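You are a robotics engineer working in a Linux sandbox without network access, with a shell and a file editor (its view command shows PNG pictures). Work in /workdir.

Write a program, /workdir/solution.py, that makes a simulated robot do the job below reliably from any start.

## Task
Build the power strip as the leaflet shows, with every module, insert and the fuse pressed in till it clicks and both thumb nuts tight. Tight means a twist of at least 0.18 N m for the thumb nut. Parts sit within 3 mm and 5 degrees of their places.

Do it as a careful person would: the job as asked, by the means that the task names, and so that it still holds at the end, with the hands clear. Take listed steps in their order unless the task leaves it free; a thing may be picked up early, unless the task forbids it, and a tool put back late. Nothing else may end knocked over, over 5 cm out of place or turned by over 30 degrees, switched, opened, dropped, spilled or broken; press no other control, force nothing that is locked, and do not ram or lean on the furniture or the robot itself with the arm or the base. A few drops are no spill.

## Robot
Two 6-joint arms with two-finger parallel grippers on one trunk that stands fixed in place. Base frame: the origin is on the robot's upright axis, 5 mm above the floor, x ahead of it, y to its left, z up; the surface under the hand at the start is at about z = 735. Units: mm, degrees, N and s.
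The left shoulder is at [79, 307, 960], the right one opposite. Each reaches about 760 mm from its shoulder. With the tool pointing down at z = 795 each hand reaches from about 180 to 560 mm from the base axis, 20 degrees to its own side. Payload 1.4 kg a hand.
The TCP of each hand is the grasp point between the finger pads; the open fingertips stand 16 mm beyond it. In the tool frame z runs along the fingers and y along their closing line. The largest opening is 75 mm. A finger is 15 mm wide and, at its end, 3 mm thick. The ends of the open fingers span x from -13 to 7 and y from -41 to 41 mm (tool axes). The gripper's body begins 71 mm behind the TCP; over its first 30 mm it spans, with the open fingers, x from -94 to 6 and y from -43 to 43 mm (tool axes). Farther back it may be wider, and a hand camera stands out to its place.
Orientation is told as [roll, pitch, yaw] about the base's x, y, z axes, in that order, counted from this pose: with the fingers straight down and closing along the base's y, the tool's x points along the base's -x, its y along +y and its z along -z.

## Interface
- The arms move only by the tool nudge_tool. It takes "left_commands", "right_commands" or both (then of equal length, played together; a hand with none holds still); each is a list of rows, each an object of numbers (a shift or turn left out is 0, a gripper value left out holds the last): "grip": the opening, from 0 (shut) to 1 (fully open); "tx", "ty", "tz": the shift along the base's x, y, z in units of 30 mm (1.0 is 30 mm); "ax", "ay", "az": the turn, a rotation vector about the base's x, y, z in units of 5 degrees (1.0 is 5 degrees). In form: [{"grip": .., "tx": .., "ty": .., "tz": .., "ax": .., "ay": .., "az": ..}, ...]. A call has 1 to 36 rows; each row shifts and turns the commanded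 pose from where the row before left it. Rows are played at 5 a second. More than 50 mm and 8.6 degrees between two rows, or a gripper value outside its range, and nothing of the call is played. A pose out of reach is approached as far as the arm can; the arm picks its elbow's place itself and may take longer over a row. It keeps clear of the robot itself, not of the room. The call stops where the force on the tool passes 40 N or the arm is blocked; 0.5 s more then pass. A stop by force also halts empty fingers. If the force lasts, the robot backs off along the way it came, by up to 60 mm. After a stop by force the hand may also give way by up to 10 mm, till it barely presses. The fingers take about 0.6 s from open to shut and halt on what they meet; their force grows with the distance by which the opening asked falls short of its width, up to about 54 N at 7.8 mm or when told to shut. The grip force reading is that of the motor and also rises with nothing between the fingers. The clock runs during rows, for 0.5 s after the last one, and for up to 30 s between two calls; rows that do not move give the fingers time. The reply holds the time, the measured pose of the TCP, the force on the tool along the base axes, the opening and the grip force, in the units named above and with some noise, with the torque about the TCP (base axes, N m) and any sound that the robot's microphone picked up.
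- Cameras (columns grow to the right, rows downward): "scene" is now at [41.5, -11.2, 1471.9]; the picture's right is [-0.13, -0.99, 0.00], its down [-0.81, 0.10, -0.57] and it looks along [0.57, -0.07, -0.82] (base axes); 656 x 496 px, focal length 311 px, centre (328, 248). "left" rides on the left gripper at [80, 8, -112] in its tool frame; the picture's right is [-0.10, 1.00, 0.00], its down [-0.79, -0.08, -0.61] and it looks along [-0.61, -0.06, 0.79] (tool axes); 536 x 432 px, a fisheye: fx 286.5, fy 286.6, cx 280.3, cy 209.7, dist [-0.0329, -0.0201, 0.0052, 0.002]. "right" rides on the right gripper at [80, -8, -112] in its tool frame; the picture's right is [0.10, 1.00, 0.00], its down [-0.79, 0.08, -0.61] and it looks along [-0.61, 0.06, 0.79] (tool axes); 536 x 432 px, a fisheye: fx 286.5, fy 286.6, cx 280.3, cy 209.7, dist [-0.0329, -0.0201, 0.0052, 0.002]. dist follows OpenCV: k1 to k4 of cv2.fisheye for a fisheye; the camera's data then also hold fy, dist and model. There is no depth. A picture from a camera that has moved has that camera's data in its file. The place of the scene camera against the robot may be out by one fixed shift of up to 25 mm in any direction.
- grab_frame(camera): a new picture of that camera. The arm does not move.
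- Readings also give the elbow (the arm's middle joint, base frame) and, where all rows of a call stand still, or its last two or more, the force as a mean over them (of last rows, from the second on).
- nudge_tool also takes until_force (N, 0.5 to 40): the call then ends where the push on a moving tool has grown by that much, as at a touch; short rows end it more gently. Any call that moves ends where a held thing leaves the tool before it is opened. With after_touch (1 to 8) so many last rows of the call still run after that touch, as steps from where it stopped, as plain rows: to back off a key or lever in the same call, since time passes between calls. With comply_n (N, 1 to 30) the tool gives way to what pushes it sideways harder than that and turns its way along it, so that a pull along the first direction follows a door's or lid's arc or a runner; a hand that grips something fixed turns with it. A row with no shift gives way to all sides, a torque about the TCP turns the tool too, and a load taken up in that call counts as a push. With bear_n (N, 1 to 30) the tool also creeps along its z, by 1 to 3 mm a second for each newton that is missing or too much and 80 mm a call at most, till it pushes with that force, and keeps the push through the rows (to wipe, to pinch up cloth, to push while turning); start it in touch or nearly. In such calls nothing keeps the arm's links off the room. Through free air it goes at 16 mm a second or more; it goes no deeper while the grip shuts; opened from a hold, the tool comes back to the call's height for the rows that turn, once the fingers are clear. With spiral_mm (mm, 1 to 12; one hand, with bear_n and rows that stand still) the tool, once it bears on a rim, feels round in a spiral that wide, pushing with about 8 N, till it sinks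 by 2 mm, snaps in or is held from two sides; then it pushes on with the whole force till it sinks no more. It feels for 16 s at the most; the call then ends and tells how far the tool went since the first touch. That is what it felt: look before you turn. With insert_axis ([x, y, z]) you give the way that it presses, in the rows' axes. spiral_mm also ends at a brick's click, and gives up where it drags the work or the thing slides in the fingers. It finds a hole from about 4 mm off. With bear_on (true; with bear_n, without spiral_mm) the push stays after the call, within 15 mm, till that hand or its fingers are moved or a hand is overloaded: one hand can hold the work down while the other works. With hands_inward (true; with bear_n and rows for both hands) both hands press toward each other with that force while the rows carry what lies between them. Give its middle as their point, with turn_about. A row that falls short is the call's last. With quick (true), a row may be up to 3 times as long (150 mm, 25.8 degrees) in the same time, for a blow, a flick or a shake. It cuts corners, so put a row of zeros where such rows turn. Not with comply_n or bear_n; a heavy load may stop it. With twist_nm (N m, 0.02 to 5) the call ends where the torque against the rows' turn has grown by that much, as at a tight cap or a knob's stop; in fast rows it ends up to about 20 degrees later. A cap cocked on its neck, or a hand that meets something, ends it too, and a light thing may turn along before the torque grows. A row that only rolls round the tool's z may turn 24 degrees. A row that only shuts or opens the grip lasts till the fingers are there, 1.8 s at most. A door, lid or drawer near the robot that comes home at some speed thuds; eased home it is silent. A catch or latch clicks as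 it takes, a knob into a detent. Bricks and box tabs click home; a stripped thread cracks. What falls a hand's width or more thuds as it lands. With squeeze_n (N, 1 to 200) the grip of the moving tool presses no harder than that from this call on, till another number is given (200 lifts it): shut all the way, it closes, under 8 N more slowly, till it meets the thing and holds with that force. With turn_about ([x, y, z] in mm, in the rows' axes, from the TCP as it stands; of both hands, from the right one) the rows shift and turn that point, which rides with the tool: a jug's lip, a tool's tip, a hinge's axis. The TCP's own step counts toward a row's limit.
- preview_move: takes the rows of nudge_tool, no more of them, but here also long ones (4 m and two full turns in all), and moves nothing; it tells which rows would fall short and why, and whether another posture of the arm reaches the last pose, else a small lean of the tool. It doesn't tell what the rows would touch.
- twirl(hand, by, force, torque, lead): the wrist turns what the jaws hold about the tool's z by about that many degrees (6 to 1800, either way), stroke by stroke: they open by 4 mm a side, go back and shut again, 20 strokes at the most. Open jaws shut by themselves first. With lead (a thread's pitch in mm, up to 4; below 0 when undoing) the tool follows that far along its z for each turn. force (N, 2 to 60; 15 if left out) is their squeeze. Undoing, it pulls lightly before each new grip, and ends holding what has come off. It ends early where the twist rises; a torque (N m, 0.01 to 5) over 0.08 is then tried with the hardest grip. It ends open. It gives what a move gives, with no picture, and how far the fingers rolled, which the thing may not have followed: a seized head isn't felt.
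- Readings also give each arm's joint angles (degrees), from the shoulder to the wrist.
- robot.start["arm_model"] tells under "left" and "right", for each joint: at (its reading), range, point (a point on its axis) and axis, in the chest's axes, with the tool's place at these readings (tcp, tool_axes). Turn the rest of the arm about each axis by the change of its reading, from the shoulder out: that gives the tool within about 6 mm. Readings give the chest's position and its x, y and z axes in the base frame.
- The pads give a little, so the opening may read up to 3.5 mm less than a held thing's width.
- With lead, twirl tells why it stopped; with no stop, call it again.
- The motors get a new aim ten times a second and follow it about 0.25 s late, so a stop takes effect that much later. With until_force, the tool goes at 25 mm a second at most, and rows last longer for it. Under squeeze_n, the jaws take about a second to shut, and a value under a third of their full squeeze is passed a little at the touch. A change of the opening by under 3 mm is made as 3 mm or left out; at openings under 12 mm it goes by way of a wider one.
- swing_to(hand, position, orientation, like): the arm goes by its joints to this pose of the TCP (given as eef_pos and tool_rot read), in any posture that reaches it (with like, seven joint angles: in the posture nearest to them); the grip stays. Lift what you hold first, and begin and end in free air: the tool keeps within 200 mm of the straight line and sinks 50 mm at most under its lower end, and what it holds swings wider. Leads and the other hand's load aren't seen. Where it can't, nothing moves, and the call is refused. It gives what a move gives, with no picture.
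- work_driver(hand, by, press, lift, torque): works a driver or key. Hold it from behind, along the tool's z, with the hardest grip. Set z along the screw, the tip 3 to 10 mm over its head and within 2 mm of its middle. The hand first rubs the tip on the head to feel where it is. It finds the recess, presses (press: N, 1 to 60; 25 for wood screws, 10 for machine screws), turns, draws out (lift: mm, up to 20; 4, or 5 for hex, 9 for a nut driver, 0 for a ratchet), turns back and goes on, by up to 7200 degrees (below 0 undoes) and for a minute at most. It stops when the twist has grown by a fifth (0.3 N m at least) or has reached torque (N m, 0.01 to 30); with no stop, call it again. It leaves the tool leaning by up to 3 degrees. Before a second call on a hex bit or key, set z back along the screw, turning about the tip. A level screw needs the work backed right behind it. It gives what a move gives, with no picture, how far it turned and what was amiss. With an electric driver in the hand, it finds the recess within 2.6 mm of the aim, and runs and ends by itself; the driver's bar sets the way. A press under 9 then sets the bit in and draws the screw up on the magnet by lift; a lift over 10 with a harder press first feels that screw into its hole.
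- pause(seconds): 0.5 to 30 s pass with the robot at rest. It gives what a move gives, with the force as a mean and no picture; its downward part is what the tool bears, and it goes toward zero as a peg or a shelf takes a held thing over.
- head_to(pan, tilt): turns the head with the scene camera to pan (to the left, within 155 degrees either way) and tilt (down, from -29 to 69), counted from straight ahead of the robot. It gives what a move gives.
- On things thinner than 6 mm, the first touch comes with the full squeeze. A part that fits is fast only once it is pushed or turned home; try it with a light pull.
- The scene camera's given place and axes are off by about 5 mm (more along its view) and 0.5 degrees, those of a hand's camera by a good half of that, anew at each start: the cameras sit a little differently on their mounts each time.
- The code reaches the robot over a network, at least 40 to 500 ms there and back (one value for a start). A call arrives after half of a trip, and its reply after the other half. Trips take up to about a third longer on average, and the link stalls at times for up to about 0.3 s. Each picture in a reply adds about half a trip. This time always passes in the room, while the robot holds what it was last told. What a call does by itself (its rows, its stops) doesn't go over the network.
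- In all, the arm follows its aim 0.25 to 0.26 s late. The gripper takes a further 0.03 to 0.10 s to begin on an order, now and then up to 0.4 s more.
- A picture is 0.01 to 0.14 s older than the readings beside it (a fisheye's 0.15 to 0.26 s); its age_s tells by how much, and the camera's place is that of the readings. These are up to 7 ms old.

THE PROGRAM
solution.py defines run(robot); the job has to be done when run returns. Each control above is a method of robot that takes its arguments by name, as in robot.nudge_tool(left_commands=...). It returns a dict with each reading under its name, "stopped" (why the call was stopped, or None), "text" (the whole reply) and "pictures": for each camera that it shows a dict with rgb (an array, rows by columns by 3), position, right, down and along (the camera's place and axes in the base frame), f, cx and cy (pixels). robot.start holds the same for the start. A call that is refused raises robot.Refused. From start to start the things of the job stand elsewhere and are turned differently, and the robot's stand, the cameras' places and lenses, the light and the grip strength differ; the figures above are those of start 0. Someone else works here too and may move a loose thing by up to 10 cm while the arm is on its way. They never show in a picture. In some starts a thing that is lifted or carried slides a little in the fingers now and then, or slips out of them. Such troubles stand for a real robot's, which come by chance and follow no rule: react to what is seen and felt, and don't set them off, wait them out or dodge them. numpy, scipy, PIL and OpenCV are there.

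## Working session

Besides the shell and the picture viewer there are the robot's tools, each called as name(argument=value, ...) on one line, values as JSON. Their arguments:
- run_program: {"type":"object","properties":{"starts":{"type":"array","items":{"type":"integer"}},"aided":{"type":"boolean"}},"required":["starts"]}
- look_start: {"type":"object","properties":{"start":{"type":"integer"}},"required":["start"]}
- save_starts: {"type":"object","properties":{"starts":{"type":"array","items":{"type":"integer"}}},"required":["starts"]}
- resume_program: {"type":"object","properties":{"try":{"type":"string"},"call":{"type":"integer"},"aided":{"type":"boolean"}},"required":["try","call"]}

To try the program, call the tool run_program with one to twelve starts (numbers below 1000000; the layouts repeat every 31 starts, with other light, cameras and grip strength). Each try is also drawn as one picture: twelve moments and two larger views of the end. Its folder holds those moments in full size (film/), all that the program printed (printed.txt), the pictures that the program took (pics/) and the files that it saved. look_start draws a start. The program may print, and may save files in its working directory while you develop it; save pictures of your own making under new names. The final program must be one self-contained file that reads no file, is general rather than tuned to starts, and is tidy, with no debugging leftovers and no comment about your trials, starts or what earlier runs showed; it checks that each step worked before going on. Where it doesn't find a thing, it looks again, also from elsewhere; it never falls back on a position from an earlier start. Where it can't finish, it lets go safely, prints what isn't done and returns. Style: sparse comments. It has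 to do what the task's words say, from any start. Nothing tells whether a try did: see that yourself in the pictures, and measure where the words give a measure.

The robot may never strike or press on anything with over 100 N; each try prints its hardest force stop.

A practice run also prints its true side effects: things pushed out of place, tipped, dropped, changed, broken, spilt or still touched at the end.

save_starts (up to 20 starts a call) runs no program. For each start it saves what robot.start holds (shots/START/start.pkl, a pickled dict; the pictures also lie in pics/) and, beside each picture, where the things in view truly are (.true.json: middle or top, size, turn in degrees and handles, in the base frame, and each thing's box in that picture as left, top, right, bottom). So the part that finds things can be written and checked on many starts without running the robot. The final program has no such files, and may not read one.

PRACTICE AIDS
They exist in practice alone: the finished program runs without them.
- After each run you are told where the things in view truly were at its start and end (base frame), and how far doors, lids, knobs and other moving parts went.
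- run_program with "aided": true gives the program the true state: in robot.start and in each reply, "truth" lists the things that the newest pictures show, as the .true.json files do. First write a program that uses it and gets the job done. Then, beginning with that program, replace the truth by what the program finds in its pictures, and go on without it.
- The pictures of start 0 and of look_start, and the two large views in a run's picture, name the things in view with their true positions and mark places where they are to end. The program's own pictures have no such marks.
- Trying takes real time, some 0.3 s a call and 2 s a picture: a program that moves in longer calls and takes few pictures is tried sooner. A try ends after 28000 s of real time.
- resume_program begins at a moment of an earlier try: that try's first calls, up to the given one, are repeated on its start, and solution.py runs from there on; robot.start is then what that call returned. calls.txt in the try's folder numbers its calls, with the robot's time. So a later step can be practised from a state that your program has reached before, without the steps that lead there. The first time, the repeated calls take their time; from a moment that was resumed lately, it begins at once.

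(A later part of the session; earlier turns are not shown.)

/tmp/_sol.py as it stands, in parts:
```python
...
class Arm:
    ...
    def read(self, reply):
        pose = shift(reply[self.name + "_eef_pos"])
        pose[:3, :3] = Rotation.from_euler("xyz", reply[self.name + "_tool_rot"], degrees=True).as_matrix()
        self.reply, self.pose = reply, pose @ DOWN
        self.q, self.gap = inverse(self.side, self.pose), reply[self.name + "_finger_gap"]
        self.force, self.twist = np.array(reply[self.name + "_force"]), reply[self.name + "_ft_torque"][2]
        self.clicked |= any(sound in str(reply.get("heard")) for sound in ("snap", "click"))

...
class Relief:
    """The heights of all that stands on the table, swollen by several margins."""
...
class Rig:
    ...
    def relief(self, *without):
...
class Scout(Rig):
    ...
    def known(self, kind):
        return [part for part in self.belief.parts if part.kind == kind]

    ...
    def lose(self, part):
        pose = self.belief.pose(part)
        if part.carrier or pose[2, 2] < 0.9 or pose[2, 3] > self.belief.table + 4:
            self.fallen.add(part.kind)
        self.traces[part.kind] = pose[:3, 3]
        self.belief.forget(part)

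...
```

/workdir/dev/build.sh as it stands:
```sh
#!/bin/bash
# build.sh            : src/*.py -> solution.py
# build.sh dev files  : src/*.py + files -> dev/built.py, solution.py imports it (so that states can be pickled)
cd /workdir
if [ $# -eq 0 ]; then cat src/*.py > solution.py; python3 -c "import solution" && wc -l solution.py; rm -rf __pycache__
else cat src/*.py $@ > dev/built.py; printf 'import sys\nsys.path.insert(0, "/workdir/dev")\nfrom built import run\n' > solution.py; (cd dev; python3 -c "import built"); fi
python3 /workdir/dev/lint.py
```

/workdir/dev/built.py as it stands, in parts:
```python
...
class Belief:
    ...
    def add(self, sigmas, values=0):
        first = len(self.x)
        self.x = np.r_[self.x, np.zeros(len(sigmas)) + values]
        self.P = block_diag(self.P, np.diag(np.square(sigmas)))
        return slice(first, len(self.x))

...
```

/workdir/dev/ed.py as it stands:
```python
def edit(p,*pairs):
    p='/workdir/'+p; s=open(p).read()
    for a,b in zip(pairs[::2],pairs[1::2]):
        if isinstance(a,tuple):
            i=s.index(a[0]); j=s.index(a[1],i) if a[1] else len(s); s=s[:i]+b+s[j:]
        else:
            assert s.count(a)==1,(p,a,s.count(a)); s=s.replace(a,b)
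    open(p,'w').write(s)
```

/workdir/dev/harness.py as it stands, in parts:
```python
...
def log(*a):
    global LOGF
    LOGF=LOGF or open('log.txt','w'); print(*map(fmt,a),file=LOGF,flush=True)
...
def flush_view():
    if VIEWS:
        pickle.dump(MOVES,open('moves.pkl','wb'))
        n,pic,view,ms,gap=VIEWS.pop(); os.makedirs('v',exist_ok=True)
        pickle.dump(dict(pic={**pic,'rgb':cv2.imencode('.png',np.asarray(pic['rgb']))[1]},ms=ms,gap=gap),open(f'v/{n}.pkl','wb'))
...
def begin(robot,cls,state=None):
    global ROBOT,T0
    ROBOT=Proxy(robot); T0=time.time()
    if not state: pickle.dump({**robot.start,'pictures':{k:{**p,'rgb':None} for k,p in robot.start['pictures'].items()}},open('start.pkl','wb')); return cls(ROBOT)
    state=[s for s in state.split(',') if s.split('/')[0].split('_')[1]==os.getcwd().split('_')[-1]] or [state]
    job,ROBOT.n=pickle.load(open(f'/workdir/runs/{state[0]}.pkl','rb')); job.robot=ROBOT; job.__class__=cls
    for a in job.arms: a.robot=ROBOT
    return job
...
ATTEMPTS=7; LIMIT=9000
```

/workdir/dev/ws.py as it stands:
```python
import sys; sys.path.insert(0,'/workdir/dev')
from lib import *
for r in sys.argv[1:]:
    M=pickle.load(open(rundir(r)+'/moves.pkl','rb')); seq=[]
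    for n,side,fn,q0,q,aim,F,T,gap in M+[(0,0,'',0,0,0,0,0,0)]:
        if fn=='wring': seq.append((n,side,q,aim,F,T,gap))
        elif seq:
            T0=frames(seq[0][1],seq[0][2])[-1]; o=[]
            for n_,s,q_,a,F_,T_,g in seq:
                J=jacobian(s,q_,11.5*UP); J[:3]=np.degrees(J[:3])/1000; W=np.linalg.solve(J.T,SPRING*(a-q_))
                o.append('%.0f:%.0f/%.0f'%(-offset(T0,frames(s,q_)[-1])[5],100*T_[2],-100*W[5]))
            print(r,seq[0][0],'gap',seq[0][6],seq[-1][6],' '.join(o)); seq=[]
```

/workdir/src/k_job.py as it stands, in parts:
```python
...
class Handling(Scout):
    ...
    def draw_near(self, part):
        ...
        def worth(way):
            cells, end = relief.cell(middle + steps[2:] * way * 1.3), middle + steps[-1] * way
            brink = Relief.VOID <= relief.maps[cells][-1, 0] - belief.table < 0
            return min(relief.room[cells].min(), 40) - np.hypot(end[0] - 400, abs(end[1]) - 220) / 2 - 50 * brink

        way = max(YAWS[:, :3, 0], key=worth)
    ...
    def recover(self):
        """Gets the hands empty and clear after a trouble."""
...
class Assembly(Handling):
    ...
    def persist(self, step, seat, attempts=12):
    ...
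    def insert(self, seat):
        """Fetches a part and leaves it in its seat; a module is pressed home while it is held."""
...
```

View /tmp/a.png

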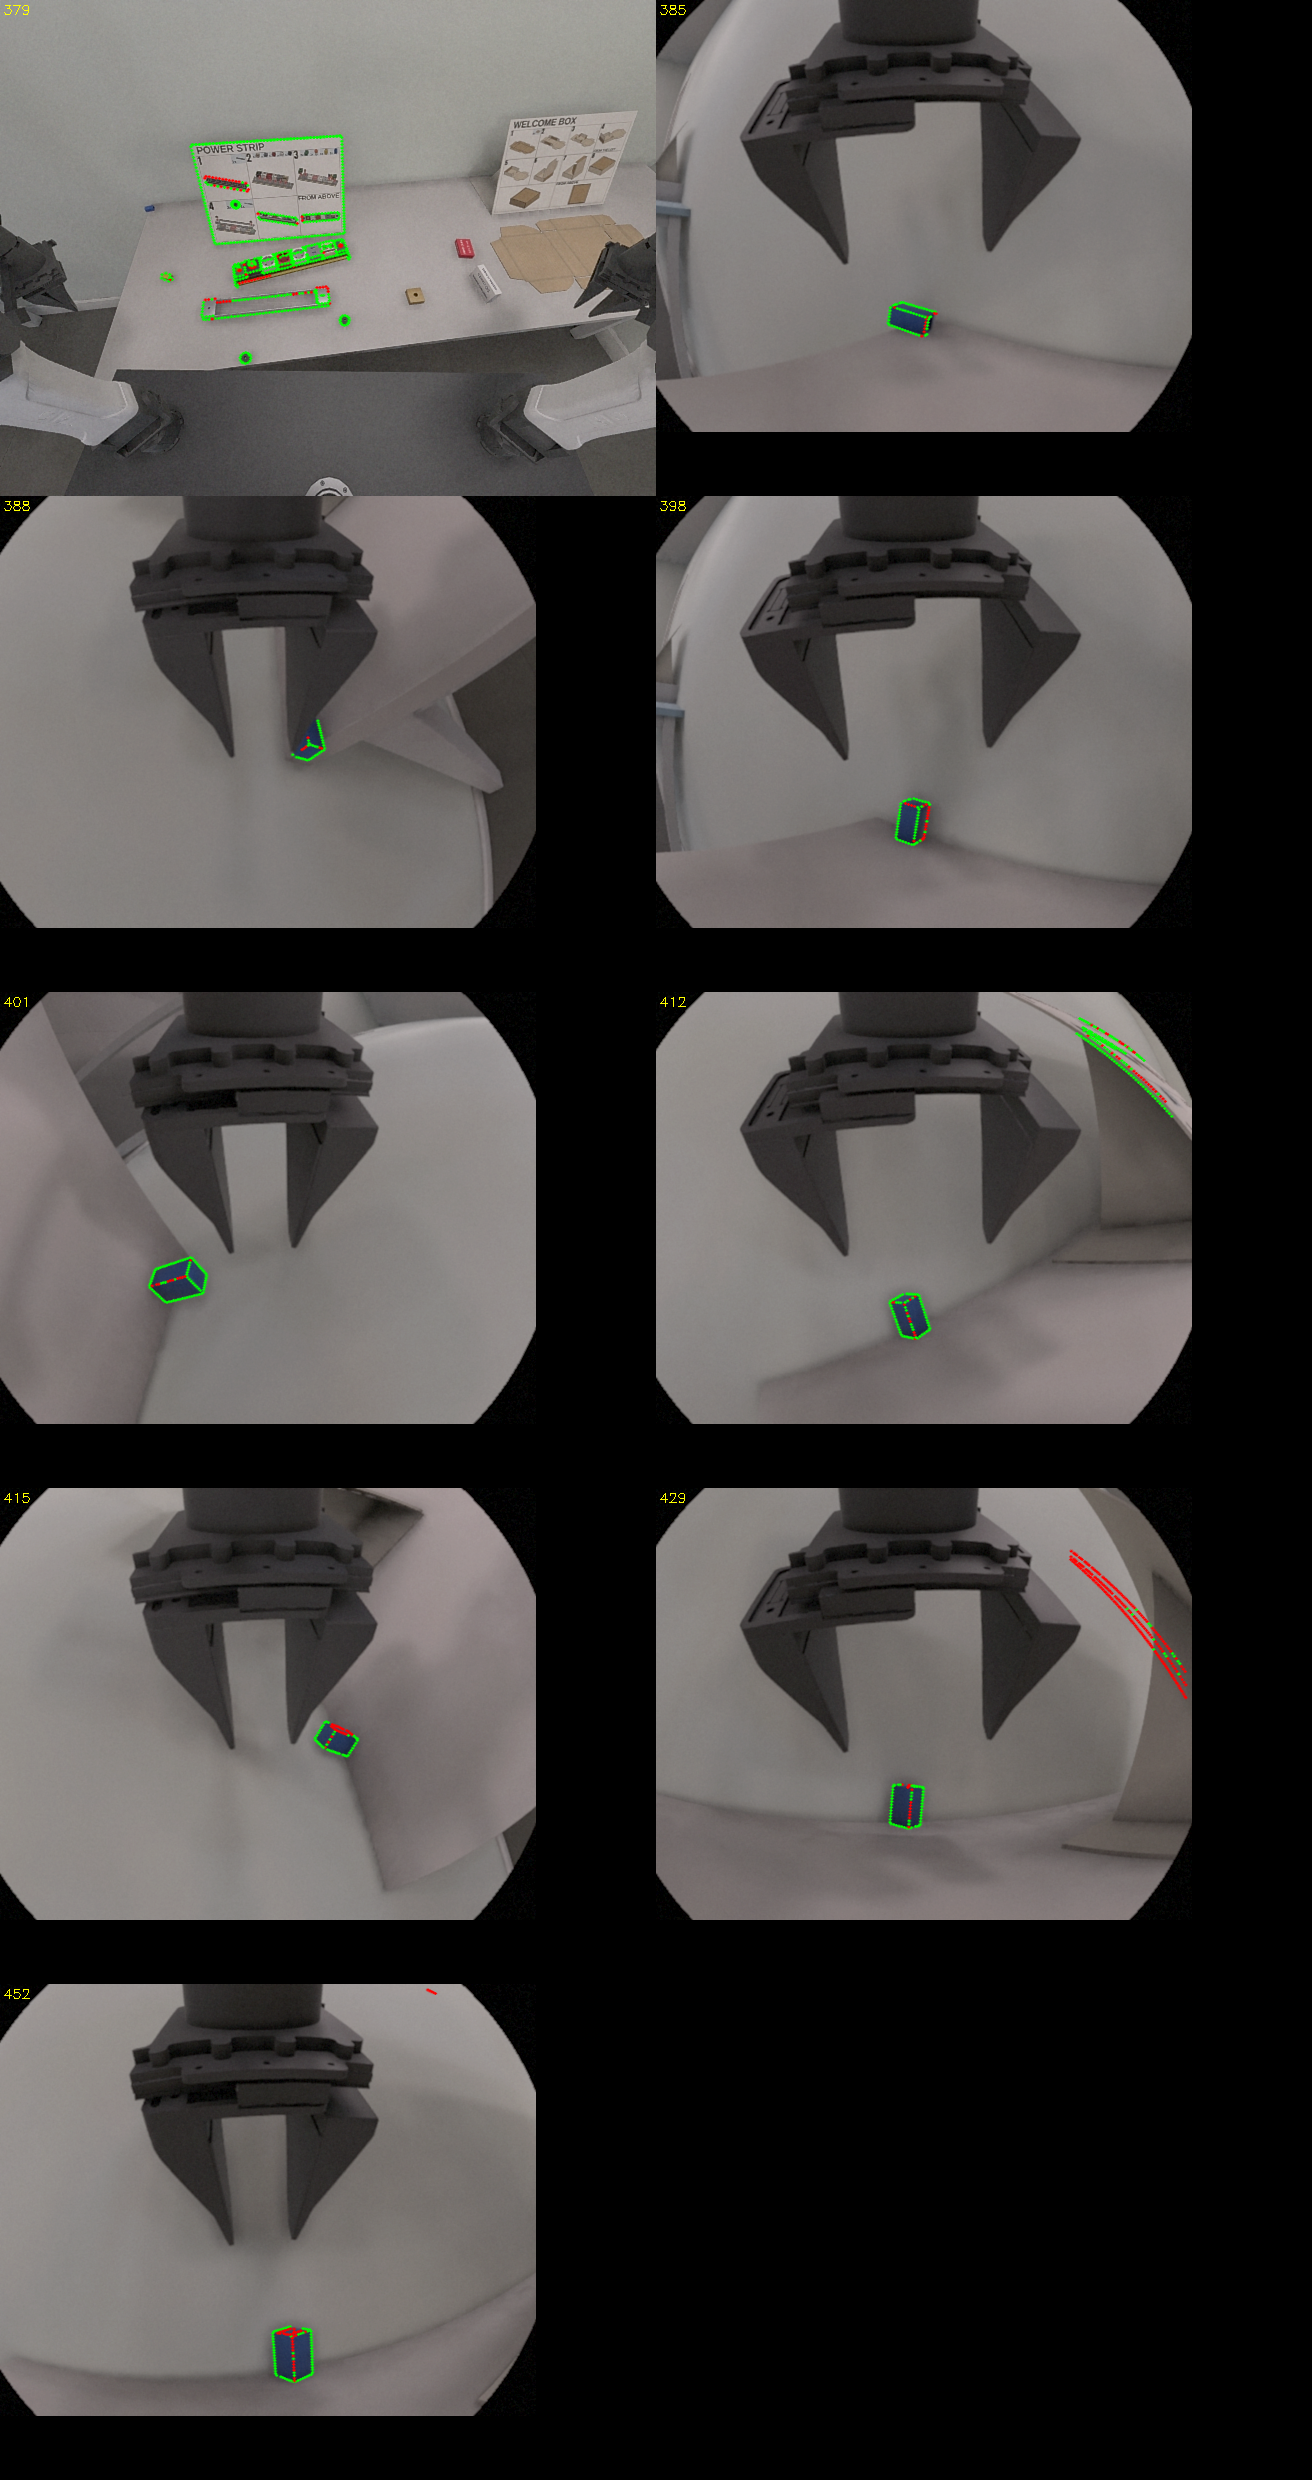

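```bash
cd /workdir && export OMP_NUM_THREADS=1; cat dev/mv.py dev/lib.py; python3 dev/mv.py 61_187 386 443 | cut -c1-200; python3 dev/mv.py 61_183 195 203 | cut -c1-200
```

```text
import sys; sys.path.insert(0,'/workdir/dev')
from lib import *
M=pickle.load(open(rundir(sys.argv[1])+'/moves.pkl','rb'))
for n,side,fn,q0,q,aim,F,T,gap in M:
    if int(sys.argv[2])<=n<=int(sys.argv[3]): print(n,fn[:6],np.round(q,1),'lag',np.round(aim-q,2),np.round(F).astype(int),*([T,gap] if len(sys.argv)>4 else []))
import glob,pickle,sys,time
def load(upto='z'):
    src=''.join(open(f).read() for f in sorted(glob.glob('/workdir/src/*.py')) if f.split('/')[-1][0]<=upto)
    import os; t='/tmp/_sol%d'%os.getpid(); open(t,'w').write(src); os.replace(t,'/tmp/_sol.py'); sys.path.insert(0,'/tmp')
load()
from _sol import *
np.set_printoptions(precision=2,suppress=True,linewidth=160)
def overlay(view,bodies,others=(),z=2,crop=None,text=''):
    im=cv2.resize((255*(view.rgb/255.)**0.7).astype('uint8'),None,fx=z,fy=z,interpolation=cv2.INTER_CUBIC)
    U=[]
    for b in bodies:
        o=Outline(view,b,[x for x in bodies if x is not b]+list(others))
        if len(o.points)==0: continue
        uv,ac,gap,cl=o.match(view,b.pose,2); U.append(uv)
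        for p,g,c in zip(uv,gap/o.slack*.9,cl):
            cv2.circle(im,tuple(np.round(((p+.5)*z-.5)*16).astype(int)),14,(0,255,0) if c>.3 and abs(g)<.9 else (255,0,0),-1,cv2.LINE_AA,4)
    if isinstance(crop,int):
        c=(U[0].min(0)+U[0].max(0))/2 if U else view.centre; h,w=view.rgb.shape[:2]
        x0=int(np.clip(c[0]-crop/2,0,w-crop));y0=int(np.clip(c[1]-crop/2,0,h-crop)); crop=(x0,y0,x0+crop,y0+crop)
    if crop: im=im[int(crop[1]*z):int(crop[1]*z)+int((crop[3]-crop[1])*z),int(crop[0]*z):int(crop[0]*z)+int((crop[2]-crop[0])*z)]
    if view.dist is not None: im=im[::-1,::-1]
    im=im.copy(); cv2.putText(im,text,(3,14),0,.45,(255,255,0),1)
    return im
def mont(ims,cols,out='/tmp/a.png'):
    h=max(i.shape[0] for i in ims);w=max(i.shape[1] for i in ims)
    ims=[np.pad(i,((0,h-i.shape[0]),(0,w-i.shape[1]),(0,0))) for i in ims]
    while len(ims)%cols: ims.append(ims[0]*0)
    cv2.imwrite(out,np.vstack([np.hstack(ims[i:i+cols]) for i in range(0,len(ims),cols)])[...,::-1])
def toolpose(l,h):
    T=shift(l[h+'_eef_pos']); T[:3,:3]=Rotation.from_euler('xyz',l[h+'_tool_rot'],degrees=True).as_matrix()@np.diag([-1.,1,-1]); return T
def oldlog(n):
    L=pickle.load(open(glob.glob(f'/workdir/runs/{n:03d}_*/log.pkl')[0],'rb')); return L[0] if isinstance(L,tuple) else L
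def rundir(r): r=str(r); return glob.glob(f'/workdir/runs/{int(r.split("_")[0]):03d}_start{r.split("_")[1] if "_" in r else "*"}')[0]
def getview(d,n,arms):
    D=pickle.load(open(f'{d}/v/{n}.pkl','rb')); D['pic']['rgb']=cv2.imdecode(D['pic']['rgb'],1); a=None
    if D['pic']['arm']: nm,q,aim=D['pic']['arm']; a=arms[nm=='right']; a.q,a.aim,a.gap=q,aim,D['gap']
    return View(D['pic'],a),D
def views(d): return sorted(int(f.split('/')[-1][:-4]) for f in glob.glob(d+'/v/*.pkl'))
def fresh(d):
    class R: start=pickle.load(open(d+'/start.pkl','rb'))
    return Rig(R)
def logview(run,n,arms=None):
    D=pickle.load(open(f'{rundir(run)}/v/{n}.pkl','rb')); D['pic']['rgb']=cv2.imdecode(D['pic']['rgb'],1); v=View(D['pic']); bs=[]
    if D['ms']:
        k,P,S,v.pose,tool,others=D['ms'][-1]; v.screens=[Body(finger_solids(D['gap']),tool)] if D['gap'] is not None else []; v.tool=tool
        for k,P in [(k,P)]+others:
            if k in SHAPES: bs.append(Body(SHAPES[k],P,1 if k in UNSCALED else S)); bs[-1].kind=k
    return v,bs
def state(name):
    import _sol,types
    m=types.ModuleType('built'); m.__dict__.update(_sol.__dict__); sys.modules['built']=m
    r,c=name.split('/'); return pickle.load(open(f'{rundir(r)}/c{c}.pkl','rb'))[0]
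386 travel [ 26.7  76.5  36.8  14.5  -5.5 -19.4] lag [-0.08  0.79 -0.1   0.06 -0.11  0.19] [-2 -2  0]
387 cross [28.7 81.3 39.6  4.1 12.1 99.3] lag [ 0.12  1.06 -0.53  0.31  0.05  0.24] [-1  1  0]
389 glide [28.5 85.  38.3  1.6 11.1 99. ] lag [-0.25  1.13 -1.42 -0.07 -0.35 -0.45] [-5 -3  2]
390 settle [28.6 88.  35.2  1.  11.1 98.8] lag [ 0.21  1.24 -0.87 -0.03  0.46  0.46] [-4 -2  1]
391 bear [28.5 87.8 35.5  0.8 11.1 98.8] lag [-0.02  0.35 -0.66  0.9   0.01  0.12] [0 1 0]
392 bear [20.7 95.4 20.8  9.1  4.9 94.9] lag [-0.08  0.45  1.25  0.34 -0.22 -0.56] [-4 -2  4]
393 relax [20.8 96.  19.3  9.9  4.9 94.8] lag [-0.08 -0.57  2.67 -0.86 -0.04  0.09] [0 0 0]
394 glide [21.  85.8 31.4  8.7  4.8 94.8] lag [ 0.07 -1.62  0.68  0.54 -0.09 -0.08] [ 4  1 -1]
395 cross [23.7 71.9 32.4 33.4  7.2 30.7] lag [ 0.36 -1.31  0.08  0.15  0.48 -0.54] [ 2  1 -1]
397 cross [ 22.7  78.4  30.5  18.8  -8.9 -21.6] lag [-0.3   0.33  0.58 -0.81 -0.3  -0.48] [-4 -2  2]
399 travel [ 22.6  78.3  30.6  18.7  -9.1 -21.8] lag [-0.25  0.4   0.53 -0.68 -0.11 -0.21] [-2 -1  1]
400 cross [ 28.5  81.2  44.   -9.5  -0.5 -88.5] lag [ 0.1   0.55 -0.28 -0.07 -0.06 -0.3 ] [-2 -1  2]
402 glide [ 28.4  85.4  41.9 -11.   -1.3 -88.9] lag [-0.04  0.94 -0.76 -0.45 -0.4  -0.62] [-3 -2  2]
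403 settle [ 28.7  88.1  39.3 -11.7  -1.  -89. ] lag [ 0.11  1.4  -0.93 -0.25  0.1   0.28] [-3 -2  2]
404 settle [ 28.6  88.7  39.1 -11.3  -1.3 -89. ] lag [ 0.07  1.07 -1.02 -0.24  0.19  0.18] [-3 -2  0]
405 bear [ 28.4  88.7  38.8 -11.1  -1.3 -89. ] lag [-0.05 -0.31  0.1  -0.1   0.01 -0.14] [-1  1  0]
406 bear [ 20.8  85.1  48.5 -15.9  -8.  -92.3] lag [-0.3  -1.25  0.3  -0.22 -0.43 -0.49] [3 1 0]
407 relax [ 20.8  85.2  48.4 -16.   -7.9 -92.2] lag [-0.07 -0.17  0.11  0.07 -0.06 -0.03] [ 0 -1  0]
408 glide [ 20.8  77.8  53.8 -13.5  -8.1 -92.3] lag [-0.02 -1.35  0.43  0.67 -0.06 -0.08] [ 3  1 -2]
409 cross [18.7 66.9 41.9 27.9  3.9 26.7] lag [-0.4   0.84 -0.36  0.29  0.08  0.16] [-4 -2  0]
411 cross [22.4 73.8 39.8 16.8 21.8 34.6] lag [ 0.16  0.94 -0.51 -0.47  0.58  0.43] [-2 -1  1]
413 travel [22.3 74.1 39.3 16.7 21.9 34.6] lag [ 0.19  0.68  0.05 -0.43  0.53  0.35] [-1 -1  0]
414 cross [ 20.9  76.2  39.5  11.8  17.5 102.6] lag [-0.27  4.03 -0.42 -5.34  0.36  0.95] [-24  -8  10]
416 glide [19.1 83.3 39.1  2.6 11.7 99.2] lag [-0.27  1.04 -0.6  -0.74 -0.36 -0.39] [-7 -3  2]
417 settle [19.3 85.9 36.7  1.5 11.8 99.3] lag [ 0.08  1.3  -0.17 -0.42  0.4   0.24] [-5 -3  3]
418 settle [19.3 85.8 36.8  1.6 11.9 99.2] lag [ 0.02  1.57 -0.05 -0.38  0.33  0.19] [-5 -2  2]
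419 bear [19.1 85.6 37.1  1.4 11.7 99.3] lag [-0.04  0.43 -0.02  0.35 -0.01 -0.15] [-6 -1  2]
420 bear [11.4 80.1 52.7 -7.1  5.5 95. ] lag [-0.24 -1.49  0.65 -0.41 -0.17 -0.42] [ 3  1 -1]
421 relax [11.6 80.1 52.7 -7.1  5.5 95. ] lag [-0.13 -0.01 -0.05 -0.04 -0.01 -0.03] [ 4  0 -1]
422 glide [11.7 73.3 56.4 -3.6  5.5 95. ] lag [-0.04 -1.2   0.16  0.8  -0.13 -0.03] [ 3  0 -1]
424 cross [22.6 63.  53.3 21.  28.9 27.9] lag [ 0.06  0.94  0.13 -0.56 -0.11 -0.05] [0 0 0]
426 cross [23.5 81.3 31.3 15.4 40.4 17. ] lag [ 0.17  0.48  0.17 -0.22  0.34 -0.26] [-1  0  0]
428 cross [23.7 80.7 32.5 14.5 40.7 16.8] lag [ 0.25 -1.49  0.51 -0.19  0.45 -0.35] [ 4  2 -2]
430 travel [23.7 81.1 31.7 15.3 40.8 16.9] lag [ 0.24 -1.83  1.31 -0.9   0.39 -0.41] [ 0  0 -1]
433 relax [17.2 68.1 33.2 15.1 16.3  8.1] lag [-0.07 -0.18  0.1  -0.35 -0.03 -0.02] [-3  0  0]
434 recove [17.2 67.9 33.4 14.7 16.3  8.1] lag [-0.05 -0.03 -0.17  0.09 -0.04 -0.01] [-1  0  0]
435 glide [17.5 76.8 20.7 34.3 16.2  8.3] lag [ 0.05  0.12  1.26 -0.57 -0.31  0.07] [-1 -1  0]
436 cross [42.8  7.5 96.9 75.7 -0.1  2.8] lag [ 0.34 -0.74  0.41  0.5  -0.28 -0.21] [2 1 1]
440 travel [42.7  7.6 96.8 75.8 -0.   2.9] lag [ 0.1  -0.12  0.07 -0.06 -0.09 -0.1 ] [0 1 0]
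443 relax [ 27.1  68.4  44.1  -9.1  58.2 114. ] lag [-0.05 -0.01  0.09 -0.27 -0.   -0.17] [0 1 0]
195 settle [ 20.3  43.   82.8  46.7 -18.8 -61.6] lag [ 0.52  0.77  0.13 -0.34  0.51  0.65] [0 0 0]
196 settle [ 20.7  43.   82.6  46.7 -18.8 -61.3] lag [ 0.38  0.75  0.13 -0.36  0.51  0.56] [0 0 0]
198 lower [ 21.5  46.   83.4  42.3 -18.4 -60.3] lag [ 0.19  1.09  0.55 -0.75  0.19  0.21] [ 0 -1  3]
199 lower [ 21.6  46.3  83.7  41.7 -18.3 -60.2] lag [ 0.15  1.61  0.73 -1.44  0.18  0.18] [ 0 -1  5]
200 bear [ 21.2  46.7  84.1  41.4 -18.  -60.5] lag [-0.09  4.68  2.46  2.67  1.02 -0.2 ] [ 1  1 13]
203 relax [ 21.3  47.   84.1  40.7 -18.3 -60.4] lag [-0.04 -0.   -0.    0.01 -0.01 -0.04] [-1  0  2]
```

```bash
cd /workdir && export OMP_NUM_THREADS=1; sed -n 145,170p runs/061_start183/log.txt | cut -c1-200; sed -n 198,204p runs/061_start183/calls.txt | cut -c1-400; cat src/e_arm.py | sed -n 60,145p
```

```text
     see 186 channel 0.85 402 [-1.0 -1.1 -1.7] 
     see 186 charger 0.98 99 [1.0 0.1 -0.1] 
   189 settle (2) [-0.5 -0.8 -1.3 -0.1 -0.1 0.1]
   191 lift (1)
   191 take (9) gap 42.6 inhand [-2.3 0.0 -1.9 -0.0 -0.3 -0.0]
     see 193 channel 0.92 630 [1.7 0.6 0.1] 
     see 193 charger 0.98 108 [-0.0 0.6 -0.0] 
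   196 settle (2) [-1.0 0.1 -0.8 -0.0 0.1 0.1]
     see 197 channel 0.90 754 [-0.3 -0.1 -0.2] 
     see 197 charger 0.97 130 [-0.0 0.1 -0.1] 
   199 lower (2) [1.5 -0.4 6.5]
   200 press (1) F13 [0.5 -1.4 3.5]
   !call 201 nudge_tool {'stopped': 'stopped in row 2 (right hand): the force on the tool passed its limit at 40 N (the readings are from after the stop); the commanded pose is now the measured one', 
TROUBLE 202 the right arm stopped short: stopped in row 2 (right hand): the force on the tool passed its limit at 40 N (the readings are from after the stop); the commanded pose is now the measured on
   205 admit (0) 0.0 [-5.3 -2.4 1.1] 0
== CHECKPOINT 205 charger 746s cpu 102
   205 draw_channel (0)
205 take data module left at [401.6 280.5 740.6] w 43.6 lean 0.0 -> 0.0 [360.0 150.0 740.6] stage 12.3
     see 209 channel 0.76 111 [2.4 -1.5 0.8] 
     see 209 data module 0.97 125 [-1.7 0.2 0.5] 
   213 settle (3) [0.1 0.7 -0.1 0.0 0.2 0.4]
   215 lift (1)
   215 take (10) gap 42.9 inhand [1.0 -0.0 -0.2 0.0 -0.2 0.0]
     see 217 channel 0.87 123 [0.9 -0.1 -0.2] 
     see 217 data module 0.87 123 [0.0 1.0 0.1] 
   219 settle (1) [-1.0 -0.4 -1.1 -0.0 0.0 0.1]
198 497.3 s nudge_tool
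199 498.3 s nudge_tool
200 499.7 s nudge_tool
201 500.9 s nudge_tool
202 501.6 s swing_to
203 502.8 s nudge_tool
204 504.2 s nudge_tool


def weight(side, q):
    """The torque of gravity on each joint."""
    chain = frames(side, q)[1:]
    spots = [(mass, frame[..., :3, :] @ np.r_[spot, 1]) for (mass, spot), frame in zip(MASSES, chain[1:])]
    levers = [sum(mass * (spot - frame[..., :3, 3]) for mass, spot in spots[max(i - 1, 0):]) for i, frame in enumerate(chain)]
    moments = [np.cross(lever, frame[..., :3, axis])[..., 2] for lever, frame, (_, axis) in zip(levers, chain, LINKS)]
    return np.stack(moments, -1) / 102


def drag(side, q):
    """The degrees by which friction keeps each joint behind its aim."""
    return np.array([0.21, 0.15, 0.15, 0.33, 0.38, 0.34]) + np.repeat([0.066, 0.3], 3) * np.abs(weight(side, q))


def line(A, B, stride):
    """Poses from A (left out) to B, about so many millimetres apart."""
    step = offset(A, B)
    n = int(np.ceil(max(norm(step[:3]), 4 * norm(step[3:]), 1e-3) / stride))
    return [moved(A, step * (i + 1) / n) for i in range(n)]


class Trouble(Exception):
    """Something has failed that another attempt may put right."""


class Arm:
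    """Moves one arm in terms of its own readings, making up for the friction in its joints."""

    def __init__(self, robot, name):
        self.robot, self.name, self.side = robot, name, 1 if name == "left" else -1
        self.clicked, self.bias, self.berth = False, 0, BERTH
        self.read(robot.start)
        self.aim = self.q

    def read(self, reply):
        pose = shift(reply[self.name + "_eef_pos"])
        pose[:3, :3] = Rotation.from_euler("xyz", reply[self.name + "_tool_rot"], degrees=True).as_matrix()
        self.reply, self.pose = reply, pose @ DOWN
        self.q, self.gap = inverse(self.side, self.pose), reply[self.name + "_finger_gap"]
        self.force, self.twist = np.array(reply[self.name + "_force"]), reply[self.name + "_ft_torque"][2]
        self.clicked |= any(sound in str(reply.get("heard")) for sound in ("snap", "click"))

    def play(self, aims=(), gap=None, rest=0, **options):
        """Sends the joints' aims, one to a row."""
        rows = []
        for aim in np.clip(np.reshape(aims, (-1, 6)), LOWEST, HIGHEST):
            for n in itertools.count(1):
                poses = frames(self.side, np.linspace(self.aim, aim, n + 1))[-1]
                poses[:, :3, 3] = poses[:, :3, 3].round(1)   # the robot takes shifts in tenths of a millimetre
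                steps = np.array([offset(a, b) for a, b in zip(poses, poses[1:])])
                if norm(steps[:, :3], axis=1).max() < 48 and norm(steps[:, 3:], axis=1).max() < 8.4:
                    break
            rows += [dict(zip(("tx", "ty", "tz", "ax", "ay", "az"), map(float, step / [30, 30, 30, 5, 5, 5])))
                     for step in steps]
            self.aim = aim
        rows += [{} for _ in range(rest)]
        if gap is not None:
            rows[0]["grip"] = float(np.clip(gap / OPEN, 0, 1))
        for first in range(0, len(rows), 36):
            try:
                self.read(self.robot.nudge_tool(**{self.name + "_commands": rows[first:first + 36]}, **options))
                complaint = self.reply["stopped"] or [self.reply[key] for key in self.reply if "out of reach" in key]
            except self.robot.Refused as refusal:
                complaint = f"refused: {refusal}"
            if complaint:
                self.berth += 4 * ("robot's body" in str(complaint))
                self.reset_aim()
                raise Trouble(f"the {self.name} arm stopped short: {complaint}")

    def reset_aim(self):
        """After a stop the robot's aim is unknown; a swing to where the hand is makes it known again."""
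        pose = {"position": self.reply[self.name + "_eef_pos"], "orientation": self.reply[self.name + "_tool_rot"]}
        self.aim = self.q
        with contextlib.suppress(self.robot.Refused):
            self.read(self.robot.swing_to(hand=self.name, **pose))

    def follow(self, path, **options):
        """Goes along joint angles, of which the first are the present ones, with each aim ahead by its joint's drag."""
        self.play(path[1:] + drag(self.side, path[1:]) * np.tanh(25 * len(path) * np.diff(path, axis=0)), **options)

    def relax(self):
        self.play(np.linspace(self.aim, self.q, 4)[1:])
```

```bash
cd /workdir && python3 dev/lg.py 061_190 285 440 | cut -c1-1800; echo; python3 dev/lg.py 061_180 400 520 | cut -c1-1500
```

```text
 s2[-.7 .4 -.2] 293L[-.2 -.4 .7] 297 gauge (0) -.5 297 admit (1) 0 [-4.1 1.7 1.5] 0
== 297 end block 937s
297 take end block right at [404 -116 738] w 28 lean 36 -> 36 [621 -16.4 767] final 19.7 s1[-.8 -.1 -.4] gap 27.2 [-.6 -.3 -.1] s2[-.6 1.4 .9] 313L[.3 -1.2 43.6] F3[.4 2.3 28.3] F3[.3 3.5 13.5] @319 end .61 51 [-1.1 .5 -.4] 319 gauge (0) 10.4 @321 end .69 70 [.1 .5 .1] 321 gauge (0) 10.3 @323 end .46 38 BAD 323 gauge (0) inf
TROUBLE 323 the end block doesn't sit in its place 323 recover
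330 take end block right at [618 -17.7 757] w 28 lean 42 -> 42 [618 -17.8 766] final 22.3 s3[-.5 1.1 -.5] !call 338 slow 6.2 rows 4
TROUBLE 338 the fingers missed the end block 338 recover
345 take end block left at [619 -18.2 755] w 46 lean 48.3 -> 48 [539 -119 738] stage 37.9 s3[-.9 -.4 -.3] gap 43.4 [-.2 -.7 -.1] s1[-2.9 0 -2]
363 take end block right at [538 -122 739] w 28 lean 53.9 -> 54 [618 -17.7 766] final 22.6 s1[.5 .5 .7] gap 27.2 [.9 -.2 .1] @373 cha .70 505 [-.9 .2 -.3] s2[-1.1 -.2 -1.4] @377 cha .72 662 380L[-.3 .5 22.3] @384 cha .59 547 @384 end .72 55 [-.6 1.1 0] 384 gauge (0) 11 @386 cha .72 504 @386 end .55 64 BAD 386 gauge (0) inf 388 gauge (0) 12.7
TROUBLE 388 the end block doesn't sit in its place 388 recover
395 take end block left at [619 -18.5 757] w 42 lean 48 -> 48 [618 -18.6 766] final 27.3 @397 cha .80 227 [-3.1 -.3 -.9] @397 end .98 56 [-2.5 -2.5 .4] s3[.4 -.4 -.5] @404 cha .76 357 [-4.5 4 -2.8] gap 41.2 [-.4 -1 0] @407 cha .36 141 BAD @407 end .59 59 BAD
TROUBLE 407 the channel isn't where it should be 407 recover @414 cha .55 106 BAD s1[-1.4 0 -.8] @423 end .95 106 [0 .2 4.4]
423 take end block right at [543 -123 739] w 28 lean 36 -> 36 [600 -16 767] final 18.7 s1[.5 .3 .3] gap 26.9 [-.3 -1 .1] s2[-.2 0 -.5]

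 400 admit (0) 0 [3 3.1 -1.4] 0
== 401 blue insert 1509s
403 take yellow insert right at [364 188 740] w 16.4 lean 48 -> -42.1 [421 -161 765] final 10.9 @406 cha .68 343 [.1 -.4 .1] s1[.2 -.7 0] gap 15.8 [0 .1 -.1] @412 yel .73 41 s1[.4 -.2 -.1] 417L[-.7 -.2 5.7] 421 gauge (0) 2.4 421 admit (1) 0 [1.5 3.6 .5] 0 421 fingertips (0) .5 right 0 427L[1 0 2.8] F7[1.4 -.4 2.1] F10[1.9 -.4 1.9] *snap* F13[2.8 .1 1] 431 admit (0) 0 [1.9 2.9 -.9] 0
== 432 yellow insert 1682s
432 take cover left at [322 -159 733] w 51.2 lean 0 -> 0 [423 -31.5 753] final 6.9 @436 cov .76 204 [-4.1 -10.5 -4.3] s1[-1.2 .2 -1.1] gap 50.8 [0 -1.2 .1] @442 cov .62 206 s2[-1.6 .4 -1.7] @446 cov .81 240 [-.6 -5 -5.1] 447L[-1.5 1.4 20.6] F5[-2.4 2.2 4.7] F3[0 .4 1.5] @453 cha .71 784 @453 cov .53 173 BAD 453 gauge (0) inf @457 cha .61 882 [-2 -1.9 -2.6] @457 cov .55 230 BAD 457 gauge (0) inf @459 cha .54 517 @459 cov .41 126 BAD 459 gauge (0) inf
TROUBLE 459 the cover doesn't sit in its place 459 recover
466 take cover right at [423 -31.6 758] w 51.3 lean 0 -> 0 [423 -31.7 753] final 8.1 @469 cha .62 557 [.4 -.2 -.2] @469 cov .84 257 [-2.1 14.1 11.2]
TROUBLE 469 the cover lies otherwise than planned 469 recover
476 take cover right at [424 -15.4 758] w 51.2 lean -5.4 -> 0 [423 -32.9 753] final 8.1 s1[.1 -.3 .3] gap 50.8 [-.2 -1.3 -.1] @486 cov .73 249 [0 .4 .4] s2[-1.2 -1.4 -.4] @490 cov .72 214 492L[-1.1 -.1 5.8] F3[.3 1.1 .1] @497 cha .63 734 497 gauge (0) -.3 497 admit (1) 0 [1.3 4.7 -.6] 0
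== 497 cover 2244s
497 take nut left at [246 -115 733] w 24.5 lean 0 -> 0 [425 125 779] final 5.2 @502 cha .90 438 [-1 .9 2.5] s1[.1 0 .3] gap 23.9 [-1 -2 0] s1[.2 -.2 -1] 512L[-.2 .1 7.2] 516 gauge (0) 4.9 516 admit (1) 4.9 [.8 5.7 -.2] 0 516 stroke (0) left 232 0 s1[.1 -.3 -.6]
```

```bash
cd /workdir && for s in 179 180 182 183 184 185 186 188 189 190 191; do echo -n "$s: "; grep -E "spin|wring|NUT|stroke" runs/061_start$s/log.txt | sed -E "s/.*spin \([0-9]+\) (-?[0-9]+)/\1/; s/NUT.*'yaw': (-?[0-9]+).*/(\1)/; s/.*wring \(([0-9]+)\) (True|False) idle ([0-9.-]+) now ([0-9.-]+).*/W\1:\2:\4/; s/.*stroke.*(left|right) (.*)/| \1 \2:/" | tr '\n' ' ' | cut -c1-900; echo; done; python3 dev/ws.py 61_179
```

```text
179: | left 150.0 24.0: 6 3 15 9 7 7 4 8 7 8 9 3 7 (-158) 9 (58) 4 (-86) 7 (131) 6 (-12) 7 (-88) 22 (-89) W3:True:74.0 | right 180.0 16.0: 5 13 8 9 5 -1 12 7 8 0 12 (38) 9 (-134) 6 (55) 7 (-115) 5 (-152) 12 (-153) 15 (-156) 15 (-157) 18 (-165) W5:True:52.0 | left 150.0 24.0: (-88) W2:True:68.0 

180: | left 232.5 0.0: 10 8 4 4 3 1 3 5 (-133) 25 (-143) W6:True:36.0 | right 90.0 8.0: 8 5 5 6 3 1 4 6 6 7 8 7 9 9 5 0 7 -4 3 3 6 6 (-109) 6 (169) 3 (121) 22 (114) W5:True:36.0 | left 240.0 -8.0: (-150) W8:True:43.0 

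182: | right 232.5 0.0: 6 6 4 4 2 8 5 4 (-26) 30 (-31) W3:True:40.0 | left 97.5 -8.0: 6 9 6 2 3 4 7 4 3 6 6 5 6 1 4 6 9 4 4 6 (-163) 4 (106) 5 (85) 27 (76) W4:True:44.0 | right 232.5 8.0: (-34) W3:True:41.0 

183: | left 225.0 8.0: 4 8 4 6 2 3 7 1 4 (-132) 13 (-146) 21 (-150) W3:True:40.0 | right 97.5 8.0: 1 2 7 7 1 4 6 6 4 8 6 8 8 4 8 4 6 5 7 4 (41) 7 (-47) -1 (-139) 4 (139) 6 (115) 28 (108) W5:True:38.0 | left 225.0 8.0: (-154) W3:True:42.0 

184: | left 210.0 8.0: -1 5 1 8 8 3 5 3 12 (152) 0 (-44) 7 (113) 6 (53) 22 (49) W3:True:45.0 | right 105.0 16.0: 6 7 2 0 0 7 12 5 2 10 5 6 7 8 7 6 4 6 10 (-164) 3 (100) 1 (3) 9 (-93) 7 (172) 2 (74) 8 (15) 29 (8) W4:True:46.0 | left 210.0 8.0: (46) W3:True:48.0 

185: | left 210.0 8.0: 7 12 6 5 5 3 -1 -4 11 (75) 5 (-131) 4 (27) 4 (-7) 19 (-18) W6:True:40.0 | right 97.5 8.0: 8 7 4 7 11 8 7 5 12 5 8 -1 9 7 7 8 4 3 -1 0 (-118) 4 (153) 10 (61) 9 (-28) 11 (-119) 9 (152) 2 (60) 11 (30) 29 (20) W7:True:43.0 | left 210.0 8.0: (-23) W5:True:45.0 

186: | right 240.0 0.0: 7 5 3 5 3 4 3 5 (-1) 5 (127) 6 (7) 35 (2) W6:True:43.0 | left 60.0 16.0: 7 5 9 7 4 4 6 4 7 7 8 5 4 6 3 6 2 4 7 4 9 5 5 4 6 4 5 7 5 8 3 5 6 6 8 (174) 3 (120) 8 (68) 7 (12) 8 (-39) 8 (-91) 9 (-143) 9 (164) 9 (115) 7 (63) 2 (11) 5 (-25) 22 (-36) W8:True:37.0 | right 232.5 8.0: (2) W4:True:45.0 

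188: | left 240.0 0.0: 6 7 7 2 5 2 10 6 (22) 5 (148) 15 (121) 33 (116) W4:True:47.0 | right 90.0 16.0: 9 9 9 3 5 6 9 5 9 3 3 6 8 4 5 10 7 5 7 5 2 7 (47) 8 (-35) 8 (-116) 3 (162) 9 (79) 7 (-2) 4 (-55) 28 (-59) W3:True:43.0 | left 240.0 0.0: (113) W5:True:45.0 

189: | left 210.0 8.0: 10 3 3 7 5 8 5 4 5 (67) 6 (-135) 4 (27) 9 (-95) 24 (-100) W4:True:44.0 | right 67.5 24.0: 9 8 9 8 8 9 11 7 8 9 

190: | left 225.0 8.0: 2 9 3 3 6 5 5 4 6 (100) 3 (-117) -2 (92) 14 (91) 18 (83) W4:True:39.0 | right 45.0 56.0: 9 8 9 9 5 7 5 7 5 10 7 9 8 7 8 8 8 9 3 3 5 0 4 9 6 6 3 9 5 8 6 5 8 6 5 4 4 5 11 6 5 5 

191: | left 210.0 8.0: 5 4 6 7 2 6 9 2 7 (-96) 5 (176) 19 (167) W6:True:44.0 | right 105.0 16.0: 5 9 8 6 10 10 6 7 4 9 5 6 10 6 9 8 6 6 6 (55) 6 (-43) 8 (-118) 34 (-131) W11:True:40.0 | left 210.0 8.0: (163) W7:True:48.0 

61_179 746 gap 24.2 24.2 -0:-9/25 1:44/281 3:74/258
61_179 908 gap 23.9 23.6 -0:3/57 2:34/128 5:35/176 8:41/174 12:52/157
61_179 923 gap 24.2 24.2 -0:2/-145 1:68/171
```

```bash
cd /workdir && export OMP_NUM_THREADS=1; python3 dev/mv.py 61_179 737 751 1 | cut -c1-200; echo; python3 dev/mv.py 61_179 906 926 1 | cut -c1-200; echo;  python3 dev/mv.py 61_182 569 575 1 | cut -c1-200; grep -n "nut" src/c_parts.py; sed -n 1,58p src/e_arm.py | grep -n -i -A3 "stiff"
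```

```text
737 settle [-22.4  65.6  44.   63.4 -23.7 -75.7] lag [-0.22  0.41  0.75 -0.76 -0.78 -0.04] [ 3 -2  2] [-0.03, 0.05, 0.02] 36.6
738 settle [-22.4  65.5  43.4  63.9 -23.9 -75.4] lag [-0.23  0.33  1.5  -1.4  -0.58 -0.24] [0 0 0] [-0.02, 0.02, -0.02] 36.6
739 spin [-22.4  65.6  44.3  63.2 -24.1 -75.6] lag [-0.23  0.27  0.7  -0.66 -0.45 -0.1 ] [-3  1  1] [-0.1, -0.02, 0.02] 24.8
740 spin [-15.7  65.5  44.3  62.5  22.4  69.5] lag [ 0.38  0.65 -0.4   1.06  0.67  1.92] [ 1 -2 -1] [0.1, -0.02, 0.22] 24.2
742 relax [-15.7  65.6  44.2  62.5  22.4  69.3] lag [ 0.02 -0.08  0.11 -0.04 -0.01  0.19] [-1  0  1] [0.06, -0.16, 0.04] 23.9
743 tighte [-15.8  65.5  44.4  62.3  22.4  69.3] lag [ 0.08 -0.01 -0.05  0.16 -0.07  0.2 ] [1 1 0] [0.01, 0.01, -0.01] 36.0
744 tighte [-22.2  64.5  42.2  66.1 -23.6 -75.7] lag [-0.26  0.94 -0.76  0.46 -0.55 -0.09] [-5  3  0] [-0.01, -0.04, -0.05] 36.0
745 settle [-22.3  64.9  44.8  62.8 -23.6 -75.4] lag [-0.3   0.85  0.51 -0.58 -0.84 -0.3 ] [ 1 -1  1] [0.03, 0.03, -0.02] 36.0
746 wring [-22.4  65.   44.8  62.9 -23.9 -75.5] lag [-0.25  0.74  0.51 -0.76 -0.57 -0.15] [-4  2 -1] [-0.27, -0.15, -0.09] 24.2
747 wring [-22.   63.8  47.   61.  -23.5 -74.5] lag [ 0.04 -1.16  0.98 -1.45  0.68  3.45] [ 1 -2 -1] [0.05, -0.13, 0.44] 24.2
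748 wring [-21.9  62.1  50.2  58.  -22.9 -71.5] lag [-0.   -1.06  0.83 -1.46  0.71  4.56] [ 4 -5  0] [0.23, 0.37, 0.74] 24.2
750 relax [-21.9  62.2  50.2  57.9 -22.9 -71.5] lag [ 0.02 -0.01 -0.04  0.04  0.    0.03] [-1  1 -2] [-0.22, -0.08, 0.12] 24.2
751 tighte [-21.9  62.3  50.   58.1 -23.  -71.5] lag [ 0.   -0.13  0.14 -0.12  0.03  0.04] [-2  1  0] [0.0, -0.03, 0.02] 36.0

906 tighte [ 11.9  60.2  48.   63.6 -17.  -88.4] lag [ 0.11  0.55 -0.01  0.01 -0.28 -0.52] [-1  0  0] [-0.03, 0.05, -0.01] 35.6
907 settle [ 11.7  60.3  51.4  59.9 -17.1 -88.5] lag [-0.2   0.56  1.   -0.94 -0.39  0.17] [ 0 -1  1] [-0.03, 0.05, 0.02] 35.6
908 wring [ 11.7  60.3  51.3  60.  -17.1 -88.5] lag [-0.23  0.52  1.12 -1.   -0.4   0.14] [-2  0  0] [0.04, -0.31, 0.03] 23.9
909 wring [ 11.8  59.6  52.4  58.9 -16.8 -86.7] lag [-0.18 -1.03  0.86 -1.16  0.39  2.4 ] [5 0 2] [-0.07, 0.0, 0.34] 23.6
910 wring [ 11.7  59.1  53.5  57.5 -16.8 -83.6] lag [-0.13 -1.29  1.3  -1.59  0.53  3.24] [1 1 0] [-0.09, -0.31, 0.35] 23.6
911 wring [ 11.8  58.4  54.8  55.8 -16.5 -79.6] lag [-0.18 -1.3   1.41 -1.63  0.5   3.16] [3 0 2] [-0.03, 0.03, 0.41] 23.6
912 wring [ 11.7  57.6  56.4  53.9 -16.3 -76. ] lag [-0.14 -1.2   1.13 -1.38  0.56  3.43] [3 0 1] [0.14, 0.35, 0.52] 23.6
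914 relax [ 11.8  57.5  56.7  53.6 -16.4 -75.9] lag [-0.08  0.1  -0.32  0.26  0.08 -0.1 ] [0 0 0] [-0.2, -0.12, 0.13] 23.6
915 tighte [ 11.8  57.5  56.7  53.7 -16.4 -76. ] lag [-0.04  0.11 -0.3   0.2   0.11  0.04] [-1  0  1] [-0.02, -0.03, 0.04] 36.6
916 glide [ 12.   56.9  48.4  63.2 -16.1 -76.1] lag [ 0.03  0.47 -0.6   0.27  0.17 -0.36] [-3  0  0] [0.02, -0.02, 0.01] 36.6
917 cross [-42.9   7.9  96.4  76.1  -0.1  -3. ] lag [-0.27 -1.12  0.92  0.16  0.46  0.38] [1 0 0] [0.03, -0.06, 0.08] 36.6
919 cross [-22.4  65.   34.6  72.5 -23.7 -75.3] lag [-0.06  0.55  0.08 -0.01 -0.53 -0.49] [ 0 -1  1] [-0.02, 0.06, -0.05] 36.0
921 glide [-22.1  64.5  40.9  67.1 -23.9 -75.3] lag [ 0.13  0.01  0.65 -0.47 -0.35 -0.45] [2 0 0] [-0.07, 0.04, 0.02] 36.0
922 settle [-22.3  64.7  45.6  62.2 -23.9 -75.1] lag [-0.21  1.39 -0.7   0.46 -0.39 -0.65] [0 0 1] [-0.01, 0.04, 0.01] 36.0
923 wring [-22.3  64.9  45.3  62.3 -23.8 -75.5] lag [-0.21  1.23 -0.4   0.33 -0.49 -0.29] [-2 -1  1] [0.11, 0.0, 0.02] 24.2
924 wring [-22.   63.6  47.7  60.3 -23.6 -74.6] lag [ 0.12 -0.97  0.24 -0.73  0.82  3.61] [ 4 -2  2] [0.16, 0.52, 0.68] 24.2
926 relax [-22.1  63.7  47.6  60.4 -23.6 -74.7] lag [ 0.1  -0.1   0.12 -0.07  0.01  0.11] [ 3 -2 -3] [0.16, 0.31, 0.17] 24.2

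570 settle [  43.    43.8   85.    49.1   -0.1 -105.1] lag [ 0.24  0.72  0.53 -0.36  0.4   0.47] [-1  0  1] [0.01, 0.01, 0.02] 36.7
571 wring [  42.9   43.8   85.1   49.1   -0.1 -105.1] lag [ 0.26  0.68  0.44 -0.36  0.47  0.49] [0 0 1] [-0.13, 0.27, 0.07] 24.9
572 wring [  42.9   44.3   84.2   49.8   -0.3 -102.8] lag [ 0.1   0.78 -0.67  0.32 -0.5   2.12] [-3 -3  1] [0.26, -0.42, 0.33] 24.9
573 wring [ 42.9  45.1  82.7  50.8  -0.5 -99.6] lag [ 0.25  0.58 -0.3  -0.19 -0.26  2.7 ] [-4 -4  0] [0.17, -0.4, 0.4] 24.9
575 relax [ 42.8  45.   82.8  50.6  -0.5 -99.6] lag [ 0.09  0.05 -0.05  0.12 -0.08 -0.01] [-2 -2  0] [0.31, -0.43, 0.1] 24.9
47:    "nut": [rod("dark", 24.9, 5, NUT_H, holes=[rod("dark", 6, 5, NUT_H)]), rod("dark", 13, 0, 5)],
51:UNSCALED, ROUND = ("fingers", "leaflet"), ("fuse", "nut")
105:    for rest in rests(kind, scale)[:1 if kind in MODULES else None:1 + (kind == "nut")]:
```

```bash
cd /workdir && export OMP_NUM_THREADS=1; grep -l crack runs/*/log.txt | head; python3 - <<'E'
import sys; sys.path.insert(0,'dev')
from ed import edit
edit('src/k_job.py','''            brink = Relief.VOID <= relief.maps[cells][-1, 0] - belief.table < 0
            return min(relief.room[cells].min(), 40) - np.hypot(end[0] - 400, abs(end[1]) - 220) / 2 - 50 * brink
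''','''            height = relief.maps[cells][-1, 0] - belief.table
            astray = Relief.VOID <= height < 0 or height > 60   # near the table's edge or behind a board
            return min(relief.room[cells].min(), 40) - np.hypot(end[0] - 400, abs(end[1]) - 220) / 2 - 50 * astray
''')
E
sed -n 368,380p runs/061_start187/calls.txt
cat > /tmp/go.py <<'E'
def run(robot):
    job=begin(robot,Assembly,'061_start187/c361'); ROBOT.n=372
    for a in job.arms: a.read(robot.start); a.aim=a.q
    job.parked={job.arms[1]}
    p=job.known('blue insert')[0]; job.lose(p); job.fallen.add('blue insert'); job.recover()
    try: job.persist(job.install,job.seats[9],ATTEMPTS)
    except Exception: log(traceback.format_exc())
    flush_view(); log('END',ROBOT.n)
E
dev/build.sh dev/harness.py /tmp/go.py
```

```text
368 928.7 s nudge_tool
369 930.5 s nudge_tool
370 933.5 s nudge_tool
371 937.6 s nudge_tool
372 938.4 s swing_to
373 939.6 s nudge_tool
374 940.8 s nudge_tool
375 943.6 s nudge_tool
376 947.2 s nudge_tool
377 948.0 s swing_to
378 949.0 s head_to
379 949.1 s grab_frame
380 953.6 s nudge_tool
```

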